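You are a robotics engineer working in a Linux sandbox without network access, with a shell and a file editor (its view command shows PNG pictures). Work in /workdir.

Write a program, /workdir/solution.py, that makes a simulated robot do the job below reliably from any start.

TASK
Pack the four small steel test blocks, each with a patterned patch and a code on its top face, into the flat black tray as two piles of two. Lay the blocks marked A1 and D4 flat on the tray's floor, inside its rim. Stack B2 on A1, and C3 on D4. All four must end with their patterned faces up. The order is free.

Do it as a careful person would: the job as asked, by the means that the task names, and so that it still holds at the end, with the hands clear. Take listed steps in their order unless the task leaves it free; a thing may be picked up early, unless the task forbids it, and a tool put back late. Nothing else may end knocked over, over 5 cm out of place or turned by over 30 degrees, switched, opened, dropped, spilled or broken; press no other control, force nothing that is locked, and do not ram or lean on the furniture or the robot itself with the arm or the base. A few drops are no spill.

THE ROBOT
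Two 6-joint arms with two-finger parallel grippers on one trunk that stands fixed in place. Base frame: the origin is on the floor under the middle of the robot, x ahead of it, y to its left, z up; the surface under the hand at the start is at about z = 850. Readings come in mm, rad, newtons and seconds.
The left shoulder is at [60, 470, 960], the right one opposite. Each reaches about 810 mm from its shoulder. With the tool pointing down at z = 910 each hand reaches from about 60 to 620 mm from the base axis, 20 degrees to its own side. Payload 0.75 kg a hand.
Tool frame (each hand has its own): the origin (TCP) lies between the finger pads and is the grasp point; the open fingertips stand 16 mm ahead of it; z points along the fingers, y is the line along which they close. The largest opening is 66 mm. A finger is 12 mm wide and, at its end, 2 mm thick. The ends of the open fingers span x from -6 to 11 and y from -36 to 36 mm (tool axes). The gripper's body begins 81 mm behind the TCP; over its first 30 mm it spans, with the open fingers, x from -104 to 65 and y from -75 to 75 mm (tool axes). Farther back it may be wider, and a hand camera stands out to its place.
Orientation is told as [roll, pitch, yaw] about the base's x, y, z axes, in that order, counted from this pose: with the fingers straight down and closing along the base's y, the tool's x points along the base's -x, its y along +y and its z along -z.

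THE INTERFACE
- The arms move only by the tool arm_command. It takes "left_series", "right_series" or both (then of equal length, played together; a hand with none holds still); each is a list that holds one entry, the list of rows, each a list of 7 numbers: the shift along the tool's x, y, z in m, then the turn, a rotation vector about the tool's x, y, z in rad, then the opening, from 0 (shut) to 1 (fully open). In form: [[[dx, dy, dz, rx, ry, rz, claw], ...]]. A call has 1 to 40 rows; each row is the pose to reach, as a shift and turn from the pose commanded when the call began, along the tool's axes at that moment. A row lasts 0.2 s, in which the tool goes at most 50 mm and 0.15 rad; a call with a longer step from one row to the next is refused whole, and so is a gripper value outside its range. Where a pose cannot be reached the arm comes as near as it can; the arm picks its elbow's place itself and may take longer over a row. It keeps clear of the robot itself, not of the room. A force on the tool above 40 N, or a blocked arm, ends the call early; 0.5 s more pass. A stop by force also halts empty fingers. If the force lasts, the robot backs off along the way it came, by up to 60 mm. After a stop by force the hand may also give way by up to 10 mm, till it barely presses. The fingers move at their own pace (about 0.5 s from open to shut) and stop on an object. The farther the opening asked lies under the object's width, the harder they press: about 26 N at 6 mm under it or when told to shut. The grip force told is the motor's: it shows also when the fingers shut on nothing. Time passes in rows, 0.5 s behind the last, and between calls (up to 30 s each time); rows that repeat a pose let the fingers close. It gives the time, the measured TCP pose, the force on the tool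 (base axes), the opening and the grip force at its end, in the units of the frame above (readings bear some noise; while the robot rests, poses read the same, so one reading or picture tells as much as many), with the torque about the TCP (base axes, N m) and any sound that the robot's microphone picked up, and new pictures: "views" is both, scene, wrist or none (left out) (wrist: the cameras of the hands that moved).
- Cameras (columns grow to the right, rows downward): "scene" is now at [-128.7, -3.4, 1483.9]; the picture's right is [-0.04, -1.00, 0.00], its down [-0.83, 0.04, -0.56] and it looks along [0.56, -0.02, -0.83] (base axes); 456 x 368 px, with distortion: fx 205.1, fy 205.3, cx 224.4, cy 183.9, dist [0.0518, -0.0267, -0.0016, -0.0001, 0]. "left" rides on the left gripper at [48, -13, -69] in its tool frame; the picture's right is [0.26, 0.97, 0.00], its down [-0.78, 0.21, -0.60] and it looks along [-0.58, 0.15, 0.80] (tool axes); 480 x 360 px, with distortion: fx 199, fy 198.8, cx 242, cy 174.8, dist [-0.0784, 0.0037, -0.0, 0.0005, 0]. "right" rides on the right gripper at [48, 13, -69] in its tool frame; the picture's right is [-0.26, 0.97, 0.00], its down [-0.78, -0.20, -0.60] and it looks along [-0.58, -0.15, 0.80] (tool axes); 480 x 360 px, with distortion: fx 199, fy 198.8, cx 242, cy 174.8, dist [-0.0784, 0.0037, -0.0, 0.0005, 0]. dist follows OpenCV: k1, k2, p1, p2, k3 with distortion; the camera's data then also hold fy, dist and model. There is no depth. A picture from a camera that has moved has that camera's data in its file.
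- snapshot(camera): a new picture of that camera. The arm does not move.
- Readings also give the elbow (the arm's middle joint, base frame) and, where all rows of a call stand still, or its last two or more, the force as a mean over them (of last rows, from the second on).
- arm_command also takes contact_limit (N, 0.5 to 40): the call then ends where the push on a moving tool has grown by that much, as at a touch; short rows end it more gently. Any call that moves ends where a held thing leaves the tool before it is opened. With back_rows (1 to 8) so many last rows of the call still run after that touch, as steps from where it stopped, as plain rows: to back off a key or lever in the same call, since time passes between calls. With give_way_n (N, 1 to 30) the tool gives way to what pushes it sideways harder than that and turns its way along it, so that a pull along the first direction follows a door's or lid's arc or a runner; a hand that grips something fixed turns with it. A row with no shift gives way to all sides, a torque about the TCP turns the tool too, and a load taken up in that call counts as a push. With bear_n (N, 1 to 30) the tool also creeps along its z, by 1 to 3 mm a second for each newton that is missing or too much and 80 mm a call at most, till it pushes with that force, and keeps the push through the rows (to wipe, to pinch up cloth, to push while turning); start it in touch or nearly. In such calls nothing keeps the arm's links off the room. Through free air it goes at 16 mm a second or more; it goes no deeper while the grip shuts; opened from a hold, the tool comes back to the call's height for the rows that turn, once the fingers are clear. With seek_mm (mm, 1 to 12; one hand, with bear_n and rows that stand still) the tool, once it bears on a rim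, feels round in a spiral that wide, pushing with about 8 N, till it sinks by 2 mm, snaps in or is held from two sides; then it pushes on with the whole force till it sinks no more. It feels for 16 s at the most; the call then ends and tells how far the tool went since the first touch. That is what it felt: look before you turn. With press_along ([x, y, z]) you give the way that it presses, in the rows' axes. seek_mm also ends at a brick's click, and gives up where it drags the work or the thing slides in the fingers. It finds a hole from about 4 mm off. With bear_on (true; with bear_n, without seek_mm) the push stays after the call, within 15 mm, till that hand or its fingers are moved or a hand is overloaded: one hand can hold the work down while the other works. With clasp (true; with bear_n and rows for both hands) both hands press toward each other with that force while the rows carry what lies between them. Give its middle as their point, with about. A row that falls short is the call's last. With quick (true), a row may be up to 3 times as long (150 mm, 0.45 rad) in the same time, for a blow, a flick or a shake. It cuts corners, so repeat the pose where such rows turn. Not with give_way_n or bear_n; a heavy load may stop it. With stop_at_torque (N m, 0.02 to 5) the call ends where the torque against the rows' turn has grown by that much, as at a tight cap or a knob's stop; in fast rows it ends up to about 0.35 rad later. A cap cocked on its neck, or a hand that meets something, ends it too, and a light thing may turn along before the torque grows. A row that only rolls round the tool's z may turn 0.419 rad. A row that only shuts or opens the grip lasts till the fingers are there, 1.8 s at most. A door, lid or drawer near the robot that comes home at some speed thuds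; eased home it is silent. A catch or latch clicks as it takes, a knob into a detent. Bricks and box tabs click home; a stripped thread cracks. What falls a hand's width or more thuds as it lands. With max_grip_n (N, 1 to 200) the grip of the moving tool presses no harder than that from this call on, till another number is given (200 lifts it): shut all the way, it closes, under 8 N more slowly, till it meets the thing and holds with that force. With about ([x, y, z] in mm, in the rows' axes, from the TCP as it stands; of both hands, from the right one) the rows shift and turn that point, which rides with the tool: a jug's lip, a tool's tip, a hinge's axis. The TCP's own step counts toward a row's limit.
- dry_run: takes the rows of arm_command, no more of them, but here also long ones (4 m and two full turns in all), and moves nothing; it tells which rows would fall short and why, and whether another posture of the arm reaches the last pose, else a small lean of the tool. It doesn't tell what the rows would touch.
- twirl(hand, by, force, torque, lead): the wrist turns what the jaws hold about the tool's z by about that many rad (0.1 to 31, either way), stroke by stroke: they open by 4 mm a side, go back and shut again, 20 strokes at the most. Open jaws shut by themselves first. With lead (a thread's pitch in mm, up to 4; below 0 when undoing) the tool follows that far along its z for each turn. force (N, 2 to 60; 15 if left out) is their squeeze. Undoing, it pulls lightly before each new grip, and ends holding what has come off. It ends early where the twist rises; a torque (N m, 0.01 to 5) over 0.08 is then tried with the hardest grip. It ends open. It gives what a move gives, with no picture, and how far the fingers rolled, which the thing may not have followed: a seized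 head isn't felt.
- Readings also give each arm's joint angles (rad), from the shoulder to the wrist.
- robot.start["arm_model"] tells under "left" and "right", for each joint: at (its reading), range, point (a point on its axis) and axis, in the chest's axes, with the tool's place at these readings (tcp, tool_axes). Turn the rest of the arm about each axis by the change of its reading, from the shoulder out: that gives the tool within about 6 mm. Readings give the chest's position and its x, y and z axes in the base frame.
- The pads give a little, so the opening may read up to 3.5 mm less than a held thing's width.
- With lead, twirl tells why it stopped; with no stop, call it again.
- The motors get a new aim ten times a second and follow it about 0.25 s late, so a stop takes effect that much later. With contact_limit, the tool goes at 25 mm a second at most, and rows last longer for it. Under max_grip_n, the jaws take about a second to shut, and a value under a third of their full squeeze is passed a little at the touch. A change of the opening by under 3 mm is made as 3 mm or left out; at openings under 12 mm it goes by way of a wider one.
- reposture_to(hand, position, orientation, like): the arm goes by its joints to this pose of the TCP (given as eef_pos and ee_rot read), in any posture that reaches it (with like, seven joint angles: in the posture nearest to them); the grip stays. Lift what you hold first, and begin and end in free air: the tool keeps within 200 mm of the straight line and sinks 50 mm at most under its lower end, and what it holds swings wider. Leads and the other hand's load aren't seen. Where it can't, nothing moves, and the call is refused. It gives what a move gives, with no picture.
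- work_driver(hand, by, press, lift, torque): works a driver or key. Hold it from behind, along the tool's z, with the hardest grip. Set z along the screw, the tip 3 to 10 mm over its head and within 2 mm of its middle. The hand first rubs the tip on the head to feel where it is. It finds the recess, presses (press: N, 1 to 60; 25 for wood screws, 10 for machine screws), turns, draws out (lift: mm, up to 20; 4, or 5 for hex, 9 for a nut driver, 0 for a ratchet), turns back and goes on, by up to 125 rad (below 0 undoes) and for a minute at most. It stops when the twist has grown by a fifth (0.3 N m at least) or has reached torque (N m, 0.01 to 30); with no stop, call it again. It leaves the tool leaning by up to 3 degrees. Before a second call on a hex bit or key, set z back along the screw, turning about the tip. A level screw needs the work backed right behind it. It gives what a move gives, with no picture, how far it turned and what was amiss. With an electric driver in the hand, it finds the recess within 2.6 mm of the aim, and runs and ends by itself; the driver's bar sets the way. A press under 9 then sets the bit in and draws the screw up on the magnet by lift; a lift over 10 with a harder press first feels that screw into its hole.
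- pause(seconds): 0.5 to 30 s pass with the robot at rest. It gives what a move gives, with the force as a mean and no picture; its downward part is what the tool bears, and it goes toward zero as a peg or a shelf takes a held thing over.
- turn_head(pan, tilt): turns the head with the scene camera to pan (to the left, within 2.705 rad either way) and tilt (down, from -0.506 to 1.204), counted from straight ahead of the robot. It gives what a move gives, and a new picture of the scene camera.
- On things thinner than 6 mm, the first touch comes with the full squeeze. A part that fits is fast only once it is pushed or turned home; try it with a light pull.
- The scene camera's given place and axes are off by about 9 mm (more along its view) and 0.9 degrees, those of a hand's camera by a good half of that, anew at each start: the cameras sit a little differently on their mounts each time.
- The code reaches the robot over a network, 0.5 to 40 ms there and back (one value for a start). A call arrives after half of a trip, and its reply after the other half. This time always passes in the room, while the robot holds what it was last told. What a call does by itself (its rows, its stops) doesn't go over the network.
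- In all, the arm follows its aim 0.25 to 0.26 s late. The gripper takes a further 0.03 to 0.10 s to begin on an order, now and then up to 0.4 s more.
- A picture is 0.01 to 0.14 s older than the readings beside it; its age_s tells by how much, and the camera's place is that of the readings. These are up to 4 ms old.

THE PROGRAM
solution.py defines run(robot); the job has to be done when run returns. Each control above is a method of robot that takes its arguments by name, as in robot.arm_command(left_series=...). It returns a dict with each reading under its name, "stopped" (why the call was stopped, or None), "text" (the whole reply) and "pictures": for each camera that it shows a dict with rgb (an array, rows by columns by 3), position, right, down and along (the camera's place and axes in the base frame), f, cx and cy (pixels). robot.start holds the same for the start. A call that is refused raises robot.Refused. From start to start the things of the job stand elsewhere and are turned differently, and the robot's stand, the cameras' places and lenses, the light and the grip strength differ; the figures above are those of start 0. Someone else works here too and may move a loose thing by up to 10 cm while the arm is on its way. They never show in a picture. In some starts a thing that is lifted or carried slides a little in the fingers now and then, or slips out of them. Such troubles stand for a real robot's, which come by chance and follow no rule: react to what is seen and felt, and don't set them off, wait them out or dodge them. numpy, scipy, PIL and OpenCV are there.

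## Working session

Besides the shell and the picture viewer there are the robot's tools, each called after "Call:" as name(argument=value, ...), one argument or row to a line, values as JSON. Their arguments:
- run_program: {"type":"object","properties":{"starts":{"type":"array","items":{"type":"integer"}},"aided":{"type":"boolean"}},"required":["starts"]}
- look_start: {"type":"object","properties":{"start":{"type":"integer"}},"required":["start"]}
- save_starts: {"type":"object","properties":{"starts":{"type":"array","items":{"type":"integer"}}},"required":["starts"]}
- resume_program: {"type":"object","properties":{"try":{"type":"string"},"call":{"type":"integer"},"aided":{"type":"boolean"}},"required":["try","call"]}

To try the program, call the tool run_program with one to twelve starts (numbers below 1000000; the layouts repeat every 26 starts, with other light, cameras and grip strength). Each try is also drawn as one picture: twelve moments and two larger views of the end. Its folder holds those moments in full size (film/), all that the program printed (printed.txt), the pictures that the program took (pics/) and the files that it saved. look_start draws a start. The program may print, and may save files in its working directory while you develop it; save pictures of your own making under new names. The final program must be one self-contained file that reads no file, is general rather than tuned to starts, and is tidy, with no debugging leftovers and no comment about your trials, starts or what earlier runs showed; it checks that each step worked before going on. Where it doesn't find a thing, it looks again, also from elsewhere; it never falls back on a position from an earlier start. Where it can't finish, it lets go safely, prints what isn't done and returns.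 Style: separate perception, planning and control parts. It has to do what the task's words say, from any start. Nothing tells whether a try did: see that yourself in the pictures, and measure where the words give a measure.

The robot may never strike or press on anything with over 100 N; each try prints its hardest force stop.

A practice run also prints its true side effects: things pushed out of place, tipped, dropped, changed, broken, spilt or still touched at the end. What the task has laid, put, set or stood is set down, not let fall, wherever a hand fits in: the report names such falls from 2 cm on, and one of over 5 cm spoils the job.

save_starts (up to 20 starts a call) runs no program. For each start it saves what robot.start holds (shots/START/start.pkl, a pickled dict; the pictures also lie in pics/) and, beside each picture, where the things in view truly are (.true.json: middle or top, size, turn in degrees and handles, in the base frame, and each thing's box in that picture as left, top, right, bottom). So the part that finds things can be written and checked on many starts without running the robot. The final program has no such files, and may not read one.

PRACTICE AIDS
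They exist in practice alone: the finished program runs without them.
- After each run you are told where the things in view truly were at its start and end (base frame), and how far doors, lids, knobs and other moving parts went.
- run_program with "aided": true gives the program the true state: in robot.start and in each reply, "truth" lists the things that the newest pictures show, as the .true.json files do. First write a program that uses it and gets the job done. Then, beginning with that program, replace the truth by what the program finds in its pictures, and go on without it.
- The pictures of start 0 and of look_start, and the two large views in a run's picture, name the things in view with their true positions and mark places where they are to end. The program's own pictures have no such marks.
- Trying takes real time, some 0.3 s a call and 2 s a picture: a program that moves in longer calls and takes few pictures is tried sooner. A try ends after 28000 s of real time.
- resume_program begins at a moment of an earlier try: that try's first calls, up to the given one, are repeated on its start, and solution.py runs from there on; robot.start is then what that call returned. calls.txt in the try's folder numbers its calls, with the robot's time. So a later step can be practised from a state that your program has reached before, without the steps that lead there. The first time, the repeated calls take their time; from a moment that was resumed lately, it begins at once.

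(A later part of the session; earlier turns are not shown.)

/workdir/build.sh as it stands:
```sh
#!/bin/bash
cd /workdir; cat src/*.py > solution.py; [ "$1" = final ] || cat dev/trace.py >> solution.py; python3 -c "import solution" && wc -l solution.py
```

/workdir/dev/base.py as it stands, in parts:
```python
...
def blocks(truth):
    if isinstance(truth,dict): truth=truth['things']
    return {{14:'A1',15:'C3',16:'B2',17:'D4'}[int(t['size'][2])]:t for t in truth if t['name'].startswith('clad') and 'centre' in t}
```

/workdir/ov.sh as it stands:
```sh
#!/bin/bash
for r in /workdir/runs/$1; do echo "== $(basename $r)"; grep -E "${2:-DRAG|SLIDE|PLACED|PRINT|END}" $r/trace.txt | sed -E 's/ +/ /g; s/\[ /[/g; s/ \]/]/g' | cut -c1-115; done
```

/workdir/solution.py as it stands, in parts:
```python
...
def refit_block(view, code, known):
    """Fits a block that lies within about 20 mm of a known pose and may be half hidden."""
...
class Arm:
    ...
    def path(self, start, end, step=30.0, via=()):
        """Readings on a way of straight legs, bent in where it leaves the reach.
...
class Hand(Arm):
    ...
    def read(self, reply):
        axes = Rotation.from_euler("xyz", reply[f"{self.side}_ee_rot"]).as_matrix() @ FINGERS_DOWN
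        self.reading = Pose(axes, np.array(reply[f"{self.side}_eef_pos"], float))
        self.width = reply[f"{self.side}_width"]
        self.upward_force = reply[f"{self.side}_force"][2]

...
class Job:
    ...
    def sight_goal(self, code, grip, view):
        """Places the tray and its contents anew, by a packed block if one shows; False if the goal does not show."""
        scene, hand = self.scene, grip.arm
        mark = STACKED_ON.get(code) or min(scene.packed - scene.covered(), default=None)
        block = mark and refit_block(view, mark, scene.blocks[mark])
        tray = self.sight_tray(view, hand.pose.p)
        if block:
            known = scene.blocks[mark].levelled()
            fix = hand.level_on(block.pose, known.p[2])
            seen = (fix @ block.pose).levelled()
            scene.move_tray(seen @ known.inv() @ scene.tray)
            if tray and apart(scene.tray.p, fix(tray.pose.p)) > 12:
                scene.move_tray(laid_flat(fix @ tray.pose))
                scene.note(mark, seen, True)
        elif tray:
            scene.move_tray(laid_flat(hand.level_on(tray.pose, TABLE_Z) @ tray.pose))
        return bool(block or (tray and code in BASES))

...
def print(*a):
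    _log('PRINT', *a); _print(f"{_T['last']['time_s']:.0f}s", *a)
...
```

```bash
cd /workdir && cat src/10_perception.py
```

```text
# -------------------------------------------------------------------------------- perception

# From farther away a block's height and tilt are not seen well.
NEAR = 250.0


class View:
    """A picture, the pose of its camera and the pixels that the hand leaves free."""

    def __init__(self, picture, pose):
        self.lens = picture
        self.gray = cv2.GaussianBlur(picture["rgb"].astype(np.float32).mean(axis=2), (0, 0), 0.7)
        self.pose = pose
        self.free = np.ones(self.gray.shape, np.uint8)

    def pixels(self, points):
        """Projects points; those that the lens cannot show come to lie far outside the picture."""
        local = (points - self.pose.p) @ self.pose.R
        depth = np.maximum(local[..., 2], 1e-3)
        x, y = np.clip(local[..., 0] / depth, -20, 20), np.clip(local[..., 1] / depth, -20, 20)
        k1, k2, p1, p2, k3 = self.lens.get("dist", np.zeros(5))
        r2 = np.minimum(x * x + y * y, 3.0)
        gain = 1 + r2 * (k1 + r2 * (k2 + r2 * k3))
        u = x * gain + 2 * p1 * x * y + p2 * (r2 + 2 * x * x)
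        v = y * gain + 2 * p2 * x * y + p1 * (r2 + 2 * y * y)
        focal = np.array([self.lens["f"], self.lens.get("fy", self.lens["f"])])
        return np.stack([u, v], -1) * focal + [self.lens["cx"], self.lens["cy"]]

    def sample(self, pixels):
        """The grey values at these pixels, and which of them are in free view."""
        grid = pixels.reshape(len(pixels), -1, 2).astype(np.float32)
        values = cv2.remap(self.gray, grid, None, cv2.INTER_LINEAR, borderMode=cv2.BORDER_REPLICATE)
        seen = cv2.remap(self.free, grid, None, cv2.INTER_NEAREST)
        return values.reshape(pixels.shape[:-1]), seen.reshape(pixels.shape[:-1]) > 0

    def plane(self, frame, xs, ys):
        """Samples the frame's x-y plane: rows follow ys, columns xs."""
        x, y = np.meshgrid(xs, ys)
        return self.sample(self.pixels(frame(np.stack([x, y, 0 * x], -1))))

    def cover(self, points, margin=2):
        """Marks the convex hull of these points as hidden."""
        hull = cv2.convexHull(np.round(self.pixels(points)).astype(np.int32))
        cv2.fillConvexPoly(self.free, hull, 0)
        cv2.polylines(self.free, [hull], True, 0, 2 * margin + 1)

    def cover_block(self, code, pose):
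        self.cover(pose(block_corners(code)))

    def cover_fingers(self, tool, opening):
        for side, part in product((1, -1), FINGER_PARTS):
            self.cover(tool((part + [0, opening / 2, 0]) * [1, side, 1]))


def camera_pose(picture):
    axes = np.array([picture["right"], picture["down"], picture["along"]], float).T
    return Pose(Rotation.from_matrix(axes).as_matrix(), np.array(picture["position"], float))


@dataclass
class Outline:
    """Short pieces of straight edges. `bright` points to the brighter side; `either` lets it be the darker."""
    middle: np.ndarray
    half: np.ndarray
    bright: np.ndarray
    edge: np.ndarray
    either: np.ndarray
    shown: np.ndarray

    @staticmethod
    def of(edges, piece):
        """From edges given as (start, end, direction to the brighter side)."""
        pieces = []
        for number, (start, end, bright) in enumerate(np.array(edges, float)):
            count = max(1, round(np.linalg.norm(end - start) / piece))
            step = (end - start) / count
            pieces += [(start + step * (k + 0.5), step / 2, bright, number, False, True) for k in range(count)]
        return Outline(*(np.array(column) for column in zip(*pieces)))

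    def spots(self):
        return self.middle[:, None] + np.linspace(-0.8, 0.8, 5)[:, None] * self.half[:, None]

    def eye_on_bright_side(self, view, pose):
        return ((pose.inv()(view.pose.p) - self.middle) * self.bright).sum(1) > 0


def rectangle(x0, x1, y0, y1, outward, gap):
    """A rectangle's edges, `gap` short of its corners; brighter outside if outward is 1, inside if -1."""
    ends = [((x, y0 + gap, 0), (x, y1 - gap, 0), (s * outward, 0, 0)) for x, s in ((x0, -1), (x1, 1))]
    return ends + [((x0 + gap, y, 0), (x1 - gap, y, 0), (0, s * outward, 0)) for y, s in ((y0, -1), (y1, 1))]


FACE_EDGES = rectangle(-35, 35, -20, 20, -1, 1.5) + rectangle(-26.3, 14.1, -15.3, 15.3, 1, 1.5)
FACE_OUTLINE = Outline.of(FACE_EDGES, 7)
ON_PATCH = FACE_OUTLINE.edge >= 4
TRAY_OUTLINE = Outline.of(rectangle(-90, 90, -50, 50, 1, 10), 10)
# Two convex parts of a finger as its camera sees them, with y counted outward from the pad.
FINGER_PARTS = (
    np.array([[TIP_X[1], 0, TIP_Z], [TIP_X[0], 0, TIP_Z], [-28, 6, -60], [19.5, 26.5, -40], [18, 3, -30]]),
    np.array([[-28, 6, -60], [15, 26, -22], [22, 12, -32], [24, 3, -45], [24, 40, -42], [0, 60, -60]], float),
)


def face_silhouette(view, pose):
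    """The patch stands proud of the face; where a block's side is out of sight, anything may lie behind it."""
    facing = FACE_OUTLINE.eye_on_bright_side(view, pose)
    rise = ON_PATCH * np.where(facing, 0.5, 1.3)
    return replace(FACE_OUTLINE, middle=FACE_OUTLINE.middle + rise[:, None] * UP, either=facing & ~ON_PATCH)


def block_silhouette(code):
    """Like face_silhouette, followed by the feet and the upright edges of those sides that the camera sees."""
    depth = face_height(code)
    feet = [(start - depth * UP, end - depth * UP, -np.array(bright)) for start, end, bright in FACE_EDGES[:4]]
    uprights = [((x, y, -1.5), (x, y, 1.5 - depth), (x / 70, y / 40, 0)) for x, y in product((-35, 35), (-20, 20))]
    whole, count = Outline.of(FACE_EDGES + feet + uprights, 7), len(ON_PATCH)

    def silhouette(view, pose):
        face, eye = face_silhouette(view, pose), pose.inv()(view.pose.p)
        seen_sides = ((eye - whole.middle) * np.sign(whole.bright) > 12).sum(1)
        return replace(whole, middle=np.r_[face.middle, whole.middle[count:]], shown=(whole.edge < 8) | (seen_sides == 1),
                       either=np.r_[face.either, whole.edge[count:] > 0])
    return silhouette


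def tray_silhouette(view, pose):
    """The tray's outline is its foot where a wall faces the camera, else the top of its rim."""
    rise = np.where(TRAY_OUTLINE.eye_on_bright_side(view, pose), 3.0, 13.3)
    return replace(TRAY_OUTLINE, middle=TRAY_OUTLINE.middle + rise[:, None] * UP)


def finger_outline(opening):
    edges = []
    for side in (1, -1):
        near, far, back, inner = (np.array([x, side * (opening / 2 + 0.3 + y), z]) for x, y, z in (
            (TIP_X[1], 0, TIP_Z), (TIP_X[0], 0, TIP_Z), (15.9, 17.6, -22), (-17.8, 4.2, -30)))
        for start, end, bright in ((near, back, (1, 0, 0.3)), (far, inner, (0, -side, 0))):
            edges.append((start + 0.06 * (end - start), end, bright))
        edges.append((0.8 * near + 0.2 * far, 0.2 * near + 0.8 * far, (0, -side, 0)))
    return Outline.of(edges, 4)


def edge_normals(view, outline, pose):
    """Where an outline's pieces lie in the picture, and their normals toward the brighter side."""
    middle, spots = view.pixels(pose(outline.middle)), view.pixels(pose(outline.spots()))
    tangent = unit(spots[:, -1] - spots[:, 0] + 1e-9)
    normal = np.stack([tangent[:, 1], -tangent[:, 0]], 1)
    normal *= np.sign(((view.pixels(pose(outline.middle + outline.bright)) - middle) * normal).sum(1))[:, None]
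    return middle, spots, normal


def find_edges(view, outline, pose, reach):
    """For each piece the best edge within `reach` pixels: its place, normal, contrast, and if it is in view."""
    middle, spots, normal = edge_normals(view, outline, pose)
    offsets = np.arange(-reach - 1.5, reach + 1.51, 0.5)
    values, seen = view.sample(spots[:, :, None] + offsets[:, None] * normal[:, None, None])
    profile, seen = values.mean(1), seen.all(1) & outline.shown[:, None]
    rise = np.where(seen[:, 4:] & seen[:, :-4], profile[:, 4:] - profile[:, :-4], np.nan)
    if reach <= 3:
        rise = np.where(outline.either[:, None] & (rise < 0), -0.4 * rise, rise)
    before, peak, after = rise[:, :-2], rise[:, 1:-1], rise[:, 2:]
    offsets = offsets[3:-3]
    merit = np.sqrt(np.where((peak >= before) & (peak > after) & (peak > 0), peak, 0))
    rows, best = np.arange(len(merit)), (merit * np.exp(-0.5 * (offsets / reach) ** 2)).argmax(1)
    found = merit[rows, best] > 0
    a, b, c = (np.where(found, part[rows, best], fill) for part, fill in ((before, 0), (peak, 1), (after, 0)))
    shift = offsets[best] + 0.25 * (a - c) / (a - 2 * b + c)
    in_view = np.isfinite(peak[:, len(offsets) // 2])
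    return middle + shift[:, None] * normal, normal, np.where(found, b, 0), in_view


@dataclass
class Fit:
    """A pose with, for each piece of its outline, whether it is in view, whether an edge lies there and how strong."""
    pose: Pose
    distance: float
    in_view: np.ndarray
    matched: np.ndarray
    contrast: np.ndarray
    code: str = None
    likely_code: str = None
    clarity: float = 0.0

    @property
    def agreement(self):
        return self.matched.sum() / max(1, self.in_view.sum())

    @property
    def merit(self):
        """Faint edges count less: the pattern of a patch has them everywhere."""
        return 1.5 * (self.contrast / (self.contrast + 15))[self.matched].sum() - 0.5 * (self.in_view & ~self.matched).sum()


def fit_outline(view, outline_at, pose, prior, reaches, least_contrast=3.0):
    """Moves a pose till its outline lies on the picture's edges; prior(pose) gives further residuals."""
    probes = np.diag([0.05] * 3 + [0.001] * 3)
    for reach in reaches:
        outline = outline_at(view, pose)
        target, normal, contrast, in_view = find_edges(view, outline, pose, reach)
        trust = contrast ** 2 / (contrast ** 2 + (2 * least_contrast) ** 2)
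        noise = max(0.4, reach / 4)

        def residuals(at):
            return np.r_[((view.pixels(at(outline.middle)) - target) * normal).sum(1) / noise, prior(at)]

        r = residuals(pose)
        slope = np.array([(residuals(pose.nudged(probe)) - r) / probe.max() for probe in probes]).T
        for _ in range(5):
            weight = np.ones(len(r))
            weight[:len(trust)] = trust / (1 + (r[:len(trust)] / 1.5) ** 2)
            stiffness = slope.T @ (slope * weight[:, None]) + np.diag([1e-3] * 3 + [1.0] * 3)
            pose = pose.nudged(-np.linalg.solve(stiffness, slope.T @ (weight * r)))
            r = residuals(pose)
    matched = in_view & (contrast > least_contrast) & (np.abs(r[:len(trust)]) * noise < 0.8)
    return Fit(pose, np.linalg.norm(pose.p - view.pose.p), in_view, matched, contrast)


def scan_outline(view, outline, guess, shifts, turns, count, width=2.0, contrast=0.1):
    """Tries these shifts and turns of a guess; gives the poses that meet most edges of about this width and contrast."""
    normal = width * edge_normals(view, outline, guess)[2][:, None]
    spots, scores = outline.spots()[:, ::2] @ guess.R.T, []
    for vector in turns:
        pixels = view.pixels(guess.p + shifts[:, None, None] + spots @ turn(vector).T)
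        (bright, seen), (dark, also_seen) = view.sample(pixels + normal), view.sample(pixels - normal)
        step = np.log((bright.mean(2) + 15) / (dark.mean(2) + 15))
        evidence = step / (np.abs(step) + contrast)
        evidence = np.where(outline.either, np.abs(evidence) - 0.25, evidence)
        scores.append((evidence * ((seen & also_seen).all(2) & outline.shown)).sum(1))
    scores, poses = np.array(scores), []
    for _ in range(count):
        row, column = np.unravel_index(scores.argmax(), scores.shape)
        poses.append(guess.nudged(np.r_[shifts[column], turns[row]]))
        scores[:, np.linalg.norm(shifts - shifts[column], axis=1) < 3.5] = -np.inf
    return poses


def grid(*steps):
    """All sums of multiples of some vectors, each given with how many times it is taken either way."""
    return np.array([sum(parts) for parts in product(*([vector * k for k in range(-n, n + 1)] for vector, n in steps))])


def resting_prior(view, guess, tilt_doubt, height_doubt):
    """Holds a thing near the tilt and the height of a guess, as far as the camera's pose can be trusted."""
    def drop(pose):
        return pose.R[:, 2] @ (view.pose.p - pose.p)

    def prior(pose):
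        return np.r_[pose.R[:, 2] @ guess.R[:, :2] / tilt_doubt, (drop(pose) - drop(guess)) / height_doubt]
    return prior


def match_outline(view, outline, height, centre, span, cell, period, count):
    """Searches a square of a level plane for an outline; gives the best poses, each at another place."""
    xs, ys = (np.arange(c - span, c + span, cell) for c in centre[:2])
    image, seen = view.plane(Pose.flat(z=height), xs, ys)
    image = np.log(cv2.GaussianBlur(image, (0, 0), 0.7) + 15)
    slope = cv2.Sobel(image, cv2.CV_32F, 1, 0, scale=1 / 8) + 1j * cv2.Sobel(image, cv2.CV_32F, 0, 1, scale=1 / 8)
    slope *= cv2.erode(seen.astype(np.uint8), np.ones((3, 3), np.uint8)) / (np.abs(slope) + 0.025)
    spots = (outline.spots()[..., :2] @ [1, 1j]).ravel() / cell
    bright = np.repeat(outline.bright[:, :2] @ [1, 1j], 5) / len(spots)
    radius = int(np.abs(spots).max() * 1.15) + 2
    size = fft.next_fast_len(len(xs) + radius)
    spectrum = fft.fft2(slope.astype(np.complex64), (size, size))
    trials = list(product((0.9, 1.0, 1.1), np.arange(0, period - 0.01, np.radians(7.5))))
    best, choice = np.full(image.shape, -1.0, np.float32), np.zeros(image.shape, int)
    for number, (scale, yaw) in enumerate(trials):
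        placed = np.round(spots * scale * np.exp(1j * yaw))
        kernel = np.zeros((size, size), np.complex64)
        np.add.at(kernel, (placed.imag.astype(int), placed.real.astype(int)), bright * np.exp(1j * yaw))
        score = fft.ifft2(spectrum * fft.fft2(kernel).conj()).real[:len(ys), :len(xs)]
        choice[score > best] = number
        best = np.maximum(best, score)
    poses = []
    while len(poses) < count and best.max() > 0.18:
        row, column = np.unravel_index(best.argmax(), best.shape)
        scale, yaw = trials[choice[row, column]]
        place = view.pose.p + (np.array([xs[column], ys[row], height]) - view.pose.p) / scale
        poses.append(Pose.flat(*place, yaw))
        cv2.circle(best, (int(column), int(row)), radius // 2, -1.0, -1)
    return poses


def calibrate_mount(picture, mount, opening):
    """Finds the camera's true pose in the tool frame from the outline of the open fingers, or None."""
    view, outline, tool = View(picture, mount), finger_outline(opening), Pose.flat()
    shifts = np.array(list(product(np.arange(-18.0, 18.1, 2.0), repeat=3)))
    normal = edge_normals(view, outline, tool)[2]
    pixels = view.pixels(outline.middle + shifts[:, None])
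    outside, inside = (view.sample(pixels + way * normal)[0] for way in (4, -4))
    shift = shifts[(outside - inside).mean(1).argmax()]

    def prior(pose):
        moved = mount.step_to(pose.inv() @ mount)
        return np.r_[moved[:3] / 6, moved[3:] / 0.006]

    fit = fit_outline(view, lambda *_: outline, tool.shifted(shift), prior, (6, 4, 3, 2, 2), 8.0)
    return fit.pose.inv() @ mount if fit.agreement > 0.75 else None


# The strokes of the codes, in mm from the middle of the lettering.
STROKES = {
    "A1": [[(-6.4, -3.5), (-3.6, 3.5), (-0.8, -3.5)], [(-5.5, -1.5), (-1.7, -1.5)],
           [(2.2, 2.1), (4.2, 3.5), (4.2, -3.5)], [(2.2, -3.5), (6.0, -3.5)]],
    "B2": [[(-6.0, 0.1), (-2.6, 0.1), (-1.2, -0.9), (-1.2, -2.5), (-2.6, -3.5), (-6.0, -3.5), (-6.0, 3.5),
            (-2.9, 3.5), (-1.6, 2.6), (-1.6, 1.2), (-2.6, 0.1)],
           [(1.9, 2.3), (2.9, 3.5), (4.8, 3.5), (5.7, 2.3), (5.3, 0.8), (1.9, -2.7), (1.9, -3.5), (6.0, -3.5)]],
    "C3": [[(-0.9, 2.2), (-2.2, 3.5), (-4.5, 3.5), (-6.1, 1.6), (-6.1, -1.6), (-4.5, -3.5), (-2.2, -3.5), (-0.8, -2.1)],
           [(2.2, 2.4), (3.2, 3.5), (5.0, 3.5), (5.9, 2.0), (4.9, 0.2), (3.8, 0.1), (4.9, 0.0), (6.1, -1.7),
            (5.2, -3.5), (3.0, -3.5), (2.0, -2.3)]],
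    "D4": [[(-6.1, -3.5), (-6.1, 3.5), (-3.0, 3.5), (-1.1, 1.6), (-1.1, -1.6), (-3.0, -3.5), (-6.1, -3.5)],
           [(5.0, -3.7), (5.0, 3.5), (4.6, 3.5), (1.4, -1.8), (6.2, -1.8)]],
}
LETTERING = Pose.flat(x=25.3, yaw=-np.pi / 2)
LEGIBLE = 0.75
CODE_CELL = 0.25
CODE_XS, CODE_YS = np.arange(-10, 10.1, CODE_CELL), np.arange(-6.5, 6.6, CODE_CELL)


def draw_code(strokes):
    image = np.full((len(CODE_YS), len(CODE_XS)), 255, np.uint8)
    lines = [np.round((np.array(s) - [CODE_XS[0], CODE_YS[0]]) / CODE_CELL * 16).astype(np.int32) for s in strokes]
    cv2.polylines(image, lines, False, 0, 5, cv2.LINE_AA, 4)
    return image.astype(np.float32)


CODE_IMAGES = {code: draw_code(strokes) for code, strokes in STROKES.items()}


def read_code(view, pose):
    """The code that a block's lettering matches best, how well, and whether that leaves no doubt."""
    frame = pose @ LETTERING
    image, seen = view.plane(frame, CODE_XS, CODE_YS)
    if not seen.all():
        return None, 0.0, False
    origin, right, up = view.pixels(frame([[0, 0, 0], [1, 0, 0], [0, 1, 0]]))
    cells_per_pixel = np.linalg.norm(np.linalg.pinv(np.stack([right - origin, up - origin], 1)), axis=1) / CODE_CELL
    if cells_per_pixel.max() * CODE_CELL > 3.0:
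        return None, 0.0, False

    def detail(picture):
        return picture - cv2.GaussianBlur(picture, (0, 0), 12)

    image, scores = detail(image), {}
    for (code, drawn), blur in product(CODE_IMAGES.items(), (0.9, 1.3, 1.9)):
        wide, high = blur * cells_per_pixel
        pattern = detail(cv2.GaussianBlur(drawn, (0, 0), wide, sigmaY=high))[3:-3, 3:-3]
        scores[code] = max(scores.get(code, -1), cv2.matchTemplate(image, pattern, cv2.TM_CCOEFF_NORMED).max())
    second, best = sorted(scores, key=scores.get)[-2:]
    clear = scores[best] > LEGIBLE and 1 - scores[second] > 1.6 * (1 - scores[best]) + 0.04
    return best, float(scores[best]), clear


def as_block(view, fit, least_share):
    """The fit with its code read, or None unless enough of a block's face shows and matches."""
    face = Fit(fit.pose, fit.distance, *(part[:len(ON_PATCH)] for part in (fit.in_view, fit.matched, fit.contrast)))
    patch_found = face.matched[ON_PATCH].sum() >= 0.5 * face.in_view[ON_PATCH].sum() > 3
    if face.in_view.mean() < least_share or not patch_found or face.agreement < 0.55:
        return None
    code, face.clarity, clear = read_code(view, fit.pose)
    face.code = code if clear else None
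    face.likely_code = code if face.clarity > LEGIBLE and face.distance < NEAR else None
    return face if face.code or max(face.agreement, fit.agreement) >= (0.62 if face.likely_code else 0.75) else None


def best_fit(fits):
    return max(filter(None, fits), key=lambda fit: fit.merit + 20 * fit.clarity, default=None)


def distinct(fits):
    """The best fit at each place."""
    found = []
    while best := best_fit(fits):
        found.append(best)
        fits = [fit for fit in fits if fit and apart(fit.pose.p, best.pose.p) > 36]
    return found


def find_blocks(view, centre, tilted=False):
    """Fits of the blocks that show round a spot of the table, lying level or, if asked for, also leaning."""
    height = TABLE_Z + face_height(None) + 4
    span = float(np.clip(1.2 * (view.pose.p[2] - TABLE_Z), 130, 280))
    cell = float(np.clip((view.pose.p[2] - height) / 80, 2.0, 3.0))
    leans = [(0, 0)] + ([(0.28, 0), (-0.28, 0), (0, 0.22), (0, -0.22)] if tilted else [])
    ways = [Pose.flat(), Pose.flat(yaw=np.pi), Pose.flat(x=2 * PATCH_MIDDLE, yaw=np.pi)]
    fits = []
    for pose, way, lean in product(match_outline(view, FACE_OUTLINE, height, centre, span, cell, 2 * np.pi, 8), ways, leans):
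        guess = pose @ way @ Pose(turn([*lean, 0]), np.zeros(3))
        prior = resting_prior(view, guess, 0.15 if tilted else 0.06, 15.0)
        fits.append(as_block(view, fit_outline(view, face_silhouette, guess, prior, (5, 3, 2, 2)), 0.55))
    return fits


def refit_block(view, code, known):
    """Fits a block that lies within about 20 mm of a known pose and may be half hidden."""
    silhouette, sight = block_silhouette(code), unit(known.p - view.pose.p)
    shifts = grid((1.5 * known.R[:, 0], 12), (1.5 * known.R[:, 1], 12), (4 * sight / sight[2], 2))
    guesses = scan_outline(view, silhouette(view, known), known, shifts, grid((0.045 * UP, 2)), 6)
    fits = (fit_outline(view, silhouette, guess, resting_prior(view, guess, 0.04, 6.0), (5, 3, 2, 2)) for guess in guesses)
    fits = filter(None, (as_block(view, fit, 0.33) for fit in fits))
    return best_fit(fit for fit in fits if (fit.code or fit.likely_code) in (code, None))


def fit_held_block(view, code, tool, held):
    """The pose in the tool frame of the block between the fingers, which may have slid or swung; or None."""
    expected, (forward, across, down) = tool @ held, tool.R.T
    corners = expected(block_corners(code))

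    def silhouette(view, pose):
        outline = block_silhouette(code)(view, pose)
        return replace(outline, either=np.ones_like(outline.either))

    def attempt(guess):
        def prior(pose):
            local, step = tool.inv() @ pose, guess.step_to(pose)
            return np.r_[local.p[1] / 1.0, local.R[1, 0] / 0.02, local.R[1, 2] / 0.05, step[:3] / 2.0, step[3:] / 0.04]
        return fit_outline(view, silhouette, guess, prior, (3, 3, 2, 2))

    guesses = scan_outline(view, silhouette(view, expected), expected.shifted(4 * down),
                           grid((1.2 * forward, 10), (1.2 * down, 10)), grid((0.04 * across, 7)), 4)
    fit = max(map(attempt, [expected] + guesses),
              key=lambda fit: fit.merit - 0.7 * np.linalg.norm(fit.pose(block_corners(code)) - corners, axis=1).max())
    return tool.inv() @ fit.pose if fit.agreement > 0.6 else None


def fit_tray(view, guess, prior, reaches):
    """Fits the tray near a guess; None unless enough of its outline shows, with a dark floor within.

    Its glossy rim has edges of its own: a fit is the clearer, the brighter the table lies right beside it.
    """
    fit = fit_outline(view, tray_silhouette, guess, prior, reaches, 6.0)
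    per_edge = np.bincount(TRAY_OUTLINE.edge[fit.matched], minlength=4)
    if fit.agreement < 0.7 or per_edge[:2].max() < 3 or per_edge[2:].max() < 4:
        return None
    outline = tray_silhouette(view, fit.pose)
    rings = (fit.pose(outline.middle + way * outline.bright)[fit.matched, None] for way in (-4, 2, 8))
    inside, beside, outside = (view.sample(view.pixels(ring))[0] + 1 for ring in rings)
    fit.clarity = np.mean(np.minimum(1, beside / np.percentile(outside, 75)) ** 3)
    return fit if np.median(inside / outside) < 0.7 else None


def refit_tray(view, known):
    """Fits the tray within about 20 mm of a known pose."""
    shifts = grid((2 * known.R[:, 0], 10), (2 * known.R[:, 1], 10), (6 * UP, 1))
    width = np.clip(2.2 * view.lens["f"] / np.linalg.norm(known.p - view.pose.p), 1.8, 4.0)
    guesses = scan_outline(view, tray_silhouette(view, known), known, shifts, grid((0.03 * UP, 3)), 3, width, 0.6)
    prior = resting_prior(view, known, 0.03, 5.0)
    fits = (fit_tray(view, guess, prior, (8, 5, 3, 2, 2)) for guess in [known] + guesses)
    return best_fit(fit for fit in fits if fit and apart(fit.pose.p, known.p) < 30)


def has_dark_floor(view, fit, share):
    """Whether at least this share of the tray's floor, as far as it shows, is darker than the table round it."""
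    floor, seen = view.plane(fit.pose @ Pose.flat(z=TRAY_FLOOR), np.linspace(-75, 75, 16), np.linspace(-35, 35, 8))
    table = view.sample(view.pixels(fit.pose(TRAY_OUTLINE.middle + 12 * TRAY_OUTLINE.bright))[fit.matched, None])[0]
    return (floor[seen] < 0.8 * np.median(table)).sum() > share * seen.sum()


def find_tray(view, centre, span):
    guesses = map(laid_flat, match_outline(view, TRAY_OUTLINE, TABLE_Z + 10, centre, span, 4.0, np.pi, 4))
    fits = (fit_tray(view, guess, resting_prior(view, guess, 0.05, 10.0), (12, 8, 5, 3, 2, 2)) for guess in guesses)
    fit = best_fit(fit for fit in fits if fit and fit.in_view.mean() > 0.4
                   and has_dark_floor(view, fit, 0.3 if fit.agreement > 0.8 else 0.9))
    return fit and best_fit([fit, refit_tray(view, fit.pose)])


def shows_whole_tray(view, fit):
    sides = np.bincount(TRAY_OUTLINE.edge[fit.matched], minlength=4)
    return (sides.min() >= 3 and fit.in_view.mean() > 0.65 and fit.distance < 340
            and (fit.agreement > 0.9 or has_dark_floor(view, fit, 0.9)))


def brought_to(height, pose, eye):
    """A thing's pose laid level, and moved along the line of sight to the height at which it must lie."""
    return Pose.flat(*(eye + (pose.p - eye) * (eye[2] - height) / (eye[2] - pose.p[2])), pose.yaw)
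```

```bash
cd /workdir && cp -r src src_v6 && awk 'length>125 {print FILENAME": "FNR": "length}' src/*.py; python3 -m pyflakes src/00_head.py 2>&1 | head -3; ./ov.sh '031*' | cut -c1-200 | head -70
```

```text
python3.13: No module named pyflakes
== 031_start60
 59.2 DRAG B2 skew 0 [612.1 -154.8 864.5] y-17.6 t0.0 to [482.8 -218.5 864.5] y-16.6 t0.0
 106.9 PLACED D4 True off [-1.2 -2. -0.] y0.1 t1.2 ([337.0, -222.0, 862.0], 165.0, 0)
 145.2 PRINT A1 was not borne at the expected height
 149.0 PRINT a block slipped from the right hand
 175.3 PRINT a block slipped from the right hand
 218.2 PLACED B2 True off [0.1 -0.6 0.1] y1.1 t1.5 ([364.0, -147.0, 876.0], -176.0, 0)
 258.9 PLACED C3 True off [1.4 2.4 0.7] y0.3 t1.4 ([340.0, -220.0, 878.0], 166.0, 0)
 266.7 PRINT Done: B2 lies on A1 and C3 on D4, in the tray.
 273.7 END cpu 106 looks 31
== 031_start61
 56.9 DRAG C3 skew 0 [695.4 -229.6 863.5] y-4.0 t0.0 to [539.6 -317.6 863.5] y-4.1 t0.0
 101.4 PLACED D4 True off [4.6 -0.4 0.5] y0.3 t0.8 ([356.0, -105.0, 862.0], -73.0, 0)
 142.8 PLACED A1 True off [-1. -0.3 0.6] y-0.6 t1.9 ([434.0, -86.0, 861.0], -73.0, 0)
 172.5 PRINT a block slipped from the left hand
 217.2 PLACED B2 False off [151.4 83.2 -17.6] y-47.0 t0.0 ([315.0, 32.0, 858.0], -121.0, 0)
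 262.1 PLACED B2 True off [-2.4 -1.2 -0.3] y0.2 t0.9 ([435.0, -88.0, 876.0], -73.0, 0)
 282.6 PRINT a block slipped from the right hand
 323.6 PLACED C3 True off [-2.3 -1.3 0.9] y0.4 t1.2 ([358.0, -106.0, 878.0], -72.0, 0)
 330.1 PRINT Done: B2 lies on A1 and C3 on D4, in the tray.
 337.9 END cpu 130 looks 37
== 031_start62
 55.8 PLACED D4 True off [-1.6 -0.3 -0.8] y-0.4 t0.9 ([296.0, -148.0, 862.0], -35.0, 0)
 89.8 PRINT the goal of A1 is not free or beyond reach
 119.2 PLACED A1 False off [-108.4 -106.1 -3.] y3.6 t0.0 ([314.0, 68.0, 857.0], 59.0, 0)
 164.5 PLACED A1 True off [2.3 -1. -0.9] y-1.3 t1.5 ([342.0, -84.0, 861.0], 144.0, 0)
 204.3 PLACED C3 True off [-1.1 1.7 2.2] y-0.4 t1.1 ([296.0, -147.0, 878.0], 144.0, 0)
 240.0 PLACED B2 True off [-1. 1.2 1.] y0.8 t1.0 ([342.0, -83.0, 876.0], 145.0, 0)
 247.1 PRINT Done: B2 lies on A1 and C3 on D4, in the tray.
 256.2 END cpu 87 looks 28
== 031_start63
 39.5 SLIDE C3 right hook lean 28 [-106.5 -55.4 -0.] [598. -190.3 863.5] y-77.3 t0.0
 123.4 PLACED D4 True off [-2. -1.8 -0.4] y-0.3 t2.0 ([343.0, -171.0, 862.0], 117.0, 0)
 166.3 PLACED A1 True off [-0.5 -0.3 -0.4] y-0.9 t0.9 ([416.0, -135.0, 861.0], 117.0, 0)
 215.7 PLACED B2 False off [-130.6 -47.2 -16.6] y-25.3 t0.0 ([315.0, -39.0, 858.0], 92.0, 0)
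 260.3 PLACED C3 True off [1.2 1.8 1.4] y0.2 t0.8 ([345.0, -171.0, 878.0], 117.0, 0)
 298.4 PLACED B2 True off [1.5 -0.9 -1.1] y-0.4 t3.3 ([416.0, -136.0, 876.0], 116.0, 0)
 306.0 PRINT Done: B2 lies on A1 and C3 on D4, in the tray.
 313.6 END cpu 109 looks 31
== 031_start64
 14.6 SLIDE B2 right hook lean 41 [-104.8 -127.4 -0.] [586.6 -93.7 864.5] y-64.7 t0.0
 86.5 PLACED D4 True off [0.7 0.9 -1.] y0.1 t0.8 ([381.0, -145.0, 862.0], 132.0, 0)
 125.4 PLACED A1 True off [-1.5 0.6 -1.4] y0.5 t1.3 ([440.0, -91.0, 861.0], 132.0, 0)
 175.8 PLACED B2 True off [-4.4 1.4 1.2] y0.0 t0.8 ([442.0, -94.0, 876.0], -48.0, 0)
 189.1 PRINT C3 is not where it was seen
 235.4 PLACED C3 True off [-3.8 -2.1 0.3] y-0.8 t0.5 ([386.0, -147.0, 878.0], -49.0, 0)
 242.7 PRINT Done: B2 lies on A1 and C3 on D4, in the tray.
 250.4 END cpu 94 looks 28
== 031_start65
 57.9 DRAG C3 skew 0 [662. -154.2 863.5] y-148.4 t0.0 to [529.5 -229.2 863.5] y-148.9 t0.0
 97.1 DRAG B2 skew 0 [559.9 -17.3 864.5] y10.8 t0.0 to [455.1 -125.8 864.5] y9.4 t0.0
 107.9 SLIDE B2 right hook lean 10 [-11.5 -9.6 -0.] [456.9 -137.6 862.2] y5.5 t6.8
 175.4 PLACED D4 True off [2. -0.2 -0.2] y-0.4 t1.1 ([318.0, -154.0, 862.0], 154.0, 0)
 212.4 PLACED A1 True off [1.6 -1.6 -0.8] y0.1 t1.7 ([351.0, -82.0, 861.0], 155.0, 0)
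 259.8 PLACED C3 True off [1. -1.7 -1.8] y0.5 t2.5 ([318.0, -152.0, 878.0], -25.0, 0)
 294.8 PLACED B2 True off [1.6 -1.2 0.5] y-0.8 t0.2 ([353.0, -84.0, 876.0], 154.0, 0)
 301.3 PRINT Done: B2 lies on A1 and C3 on D4, in the tray.
 308.3 END cpu 140 looks 35
== 031_start66
 68.6 PLACED D4 True off [-0.1 -0.3 -1.2] y1.0 t4.0 ([354.0, -76.0, 862.0], 61.0, 0)
 114.9 PLACED A1 False off [-101.8 -106.3 -3.] y33.2 t0.0 ([315.0, 69.0, 857.0], 92.0, 0)
 140.2 PRINT a block slipped from the right hand
 183.5 PLACED A1 True off [1.6 -0.1 0.6] y-0.4 t2.1 ([424.0, -117.0, 861.0], 60.0, 0)
 231.8 PLACED B2 False off [88.6 196.7 -17.6] y4.3 t0.0 ([313.0, 69.0, 858.0], -117.0, 0)
 281.0 PLACED C3 False off [-0. 11.6 2.7] y0.5 t1.3 ([352.0, -78.0, 878.0], 61.0, 0)
 311.5 PLACED C3 True off [4. 0.6 1.2] y0.0 t3.2 ([353.0, -78.0, 878.0], 61.0, 0)
 347.6 PLACED B2 True off [3.3 1.6 0.6] y-0.1 t1.5 ([425.0, -113.0, 876.0], -120.0, 0)
 353.6 PRINT Done: B2 lies on A1 and C3 on D4, in the tray.
 360.9 END cpu 135 looks 40
== 031_start67
```

```bash
cd /workdir && python3 - <<'E'
import sys;sys.path.insert(0,'dev'); from ed import *
ed(C, "        block = mark and refit_block(view, mark, scene.blocks[mark])", "        block = mark in scene.blocks and refit_block(view, mark, scene.blocks[mark])")
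E
./build.sh final && python3 - <<'E'
import ast,re,collections
src=open('/workdir/solution.py').read()
t=ast.parse(src)
names=set()
for n in ast.walk(t):
    if isinstance(n,(ast.FunctionDef,ast.ClassDef)): names.add(n.name)
    if isinstance(n,ast.Name) and isinstance(n.ctx,ast.Store): names.add(n.id)
    if isinstance(n,ast.Attribute) and isinstance(n.ctx,ast.Store): names.add(n.attr)
    if isinstance(n,ast.alias): names.add(n.asname or n.name)
    if isinstance(n,ast.arg): names.add(n.arg)
c=collections.Counter(re.findall(r'\w+',src))
print([n for n in names if c[n]<2])
print(max(len(l) for l in src.splitlines()), 'truth' in src, 'open(' in src)
E
```

```text
1735 solution.py
['__call__', '__matmul__']
125 False False
```

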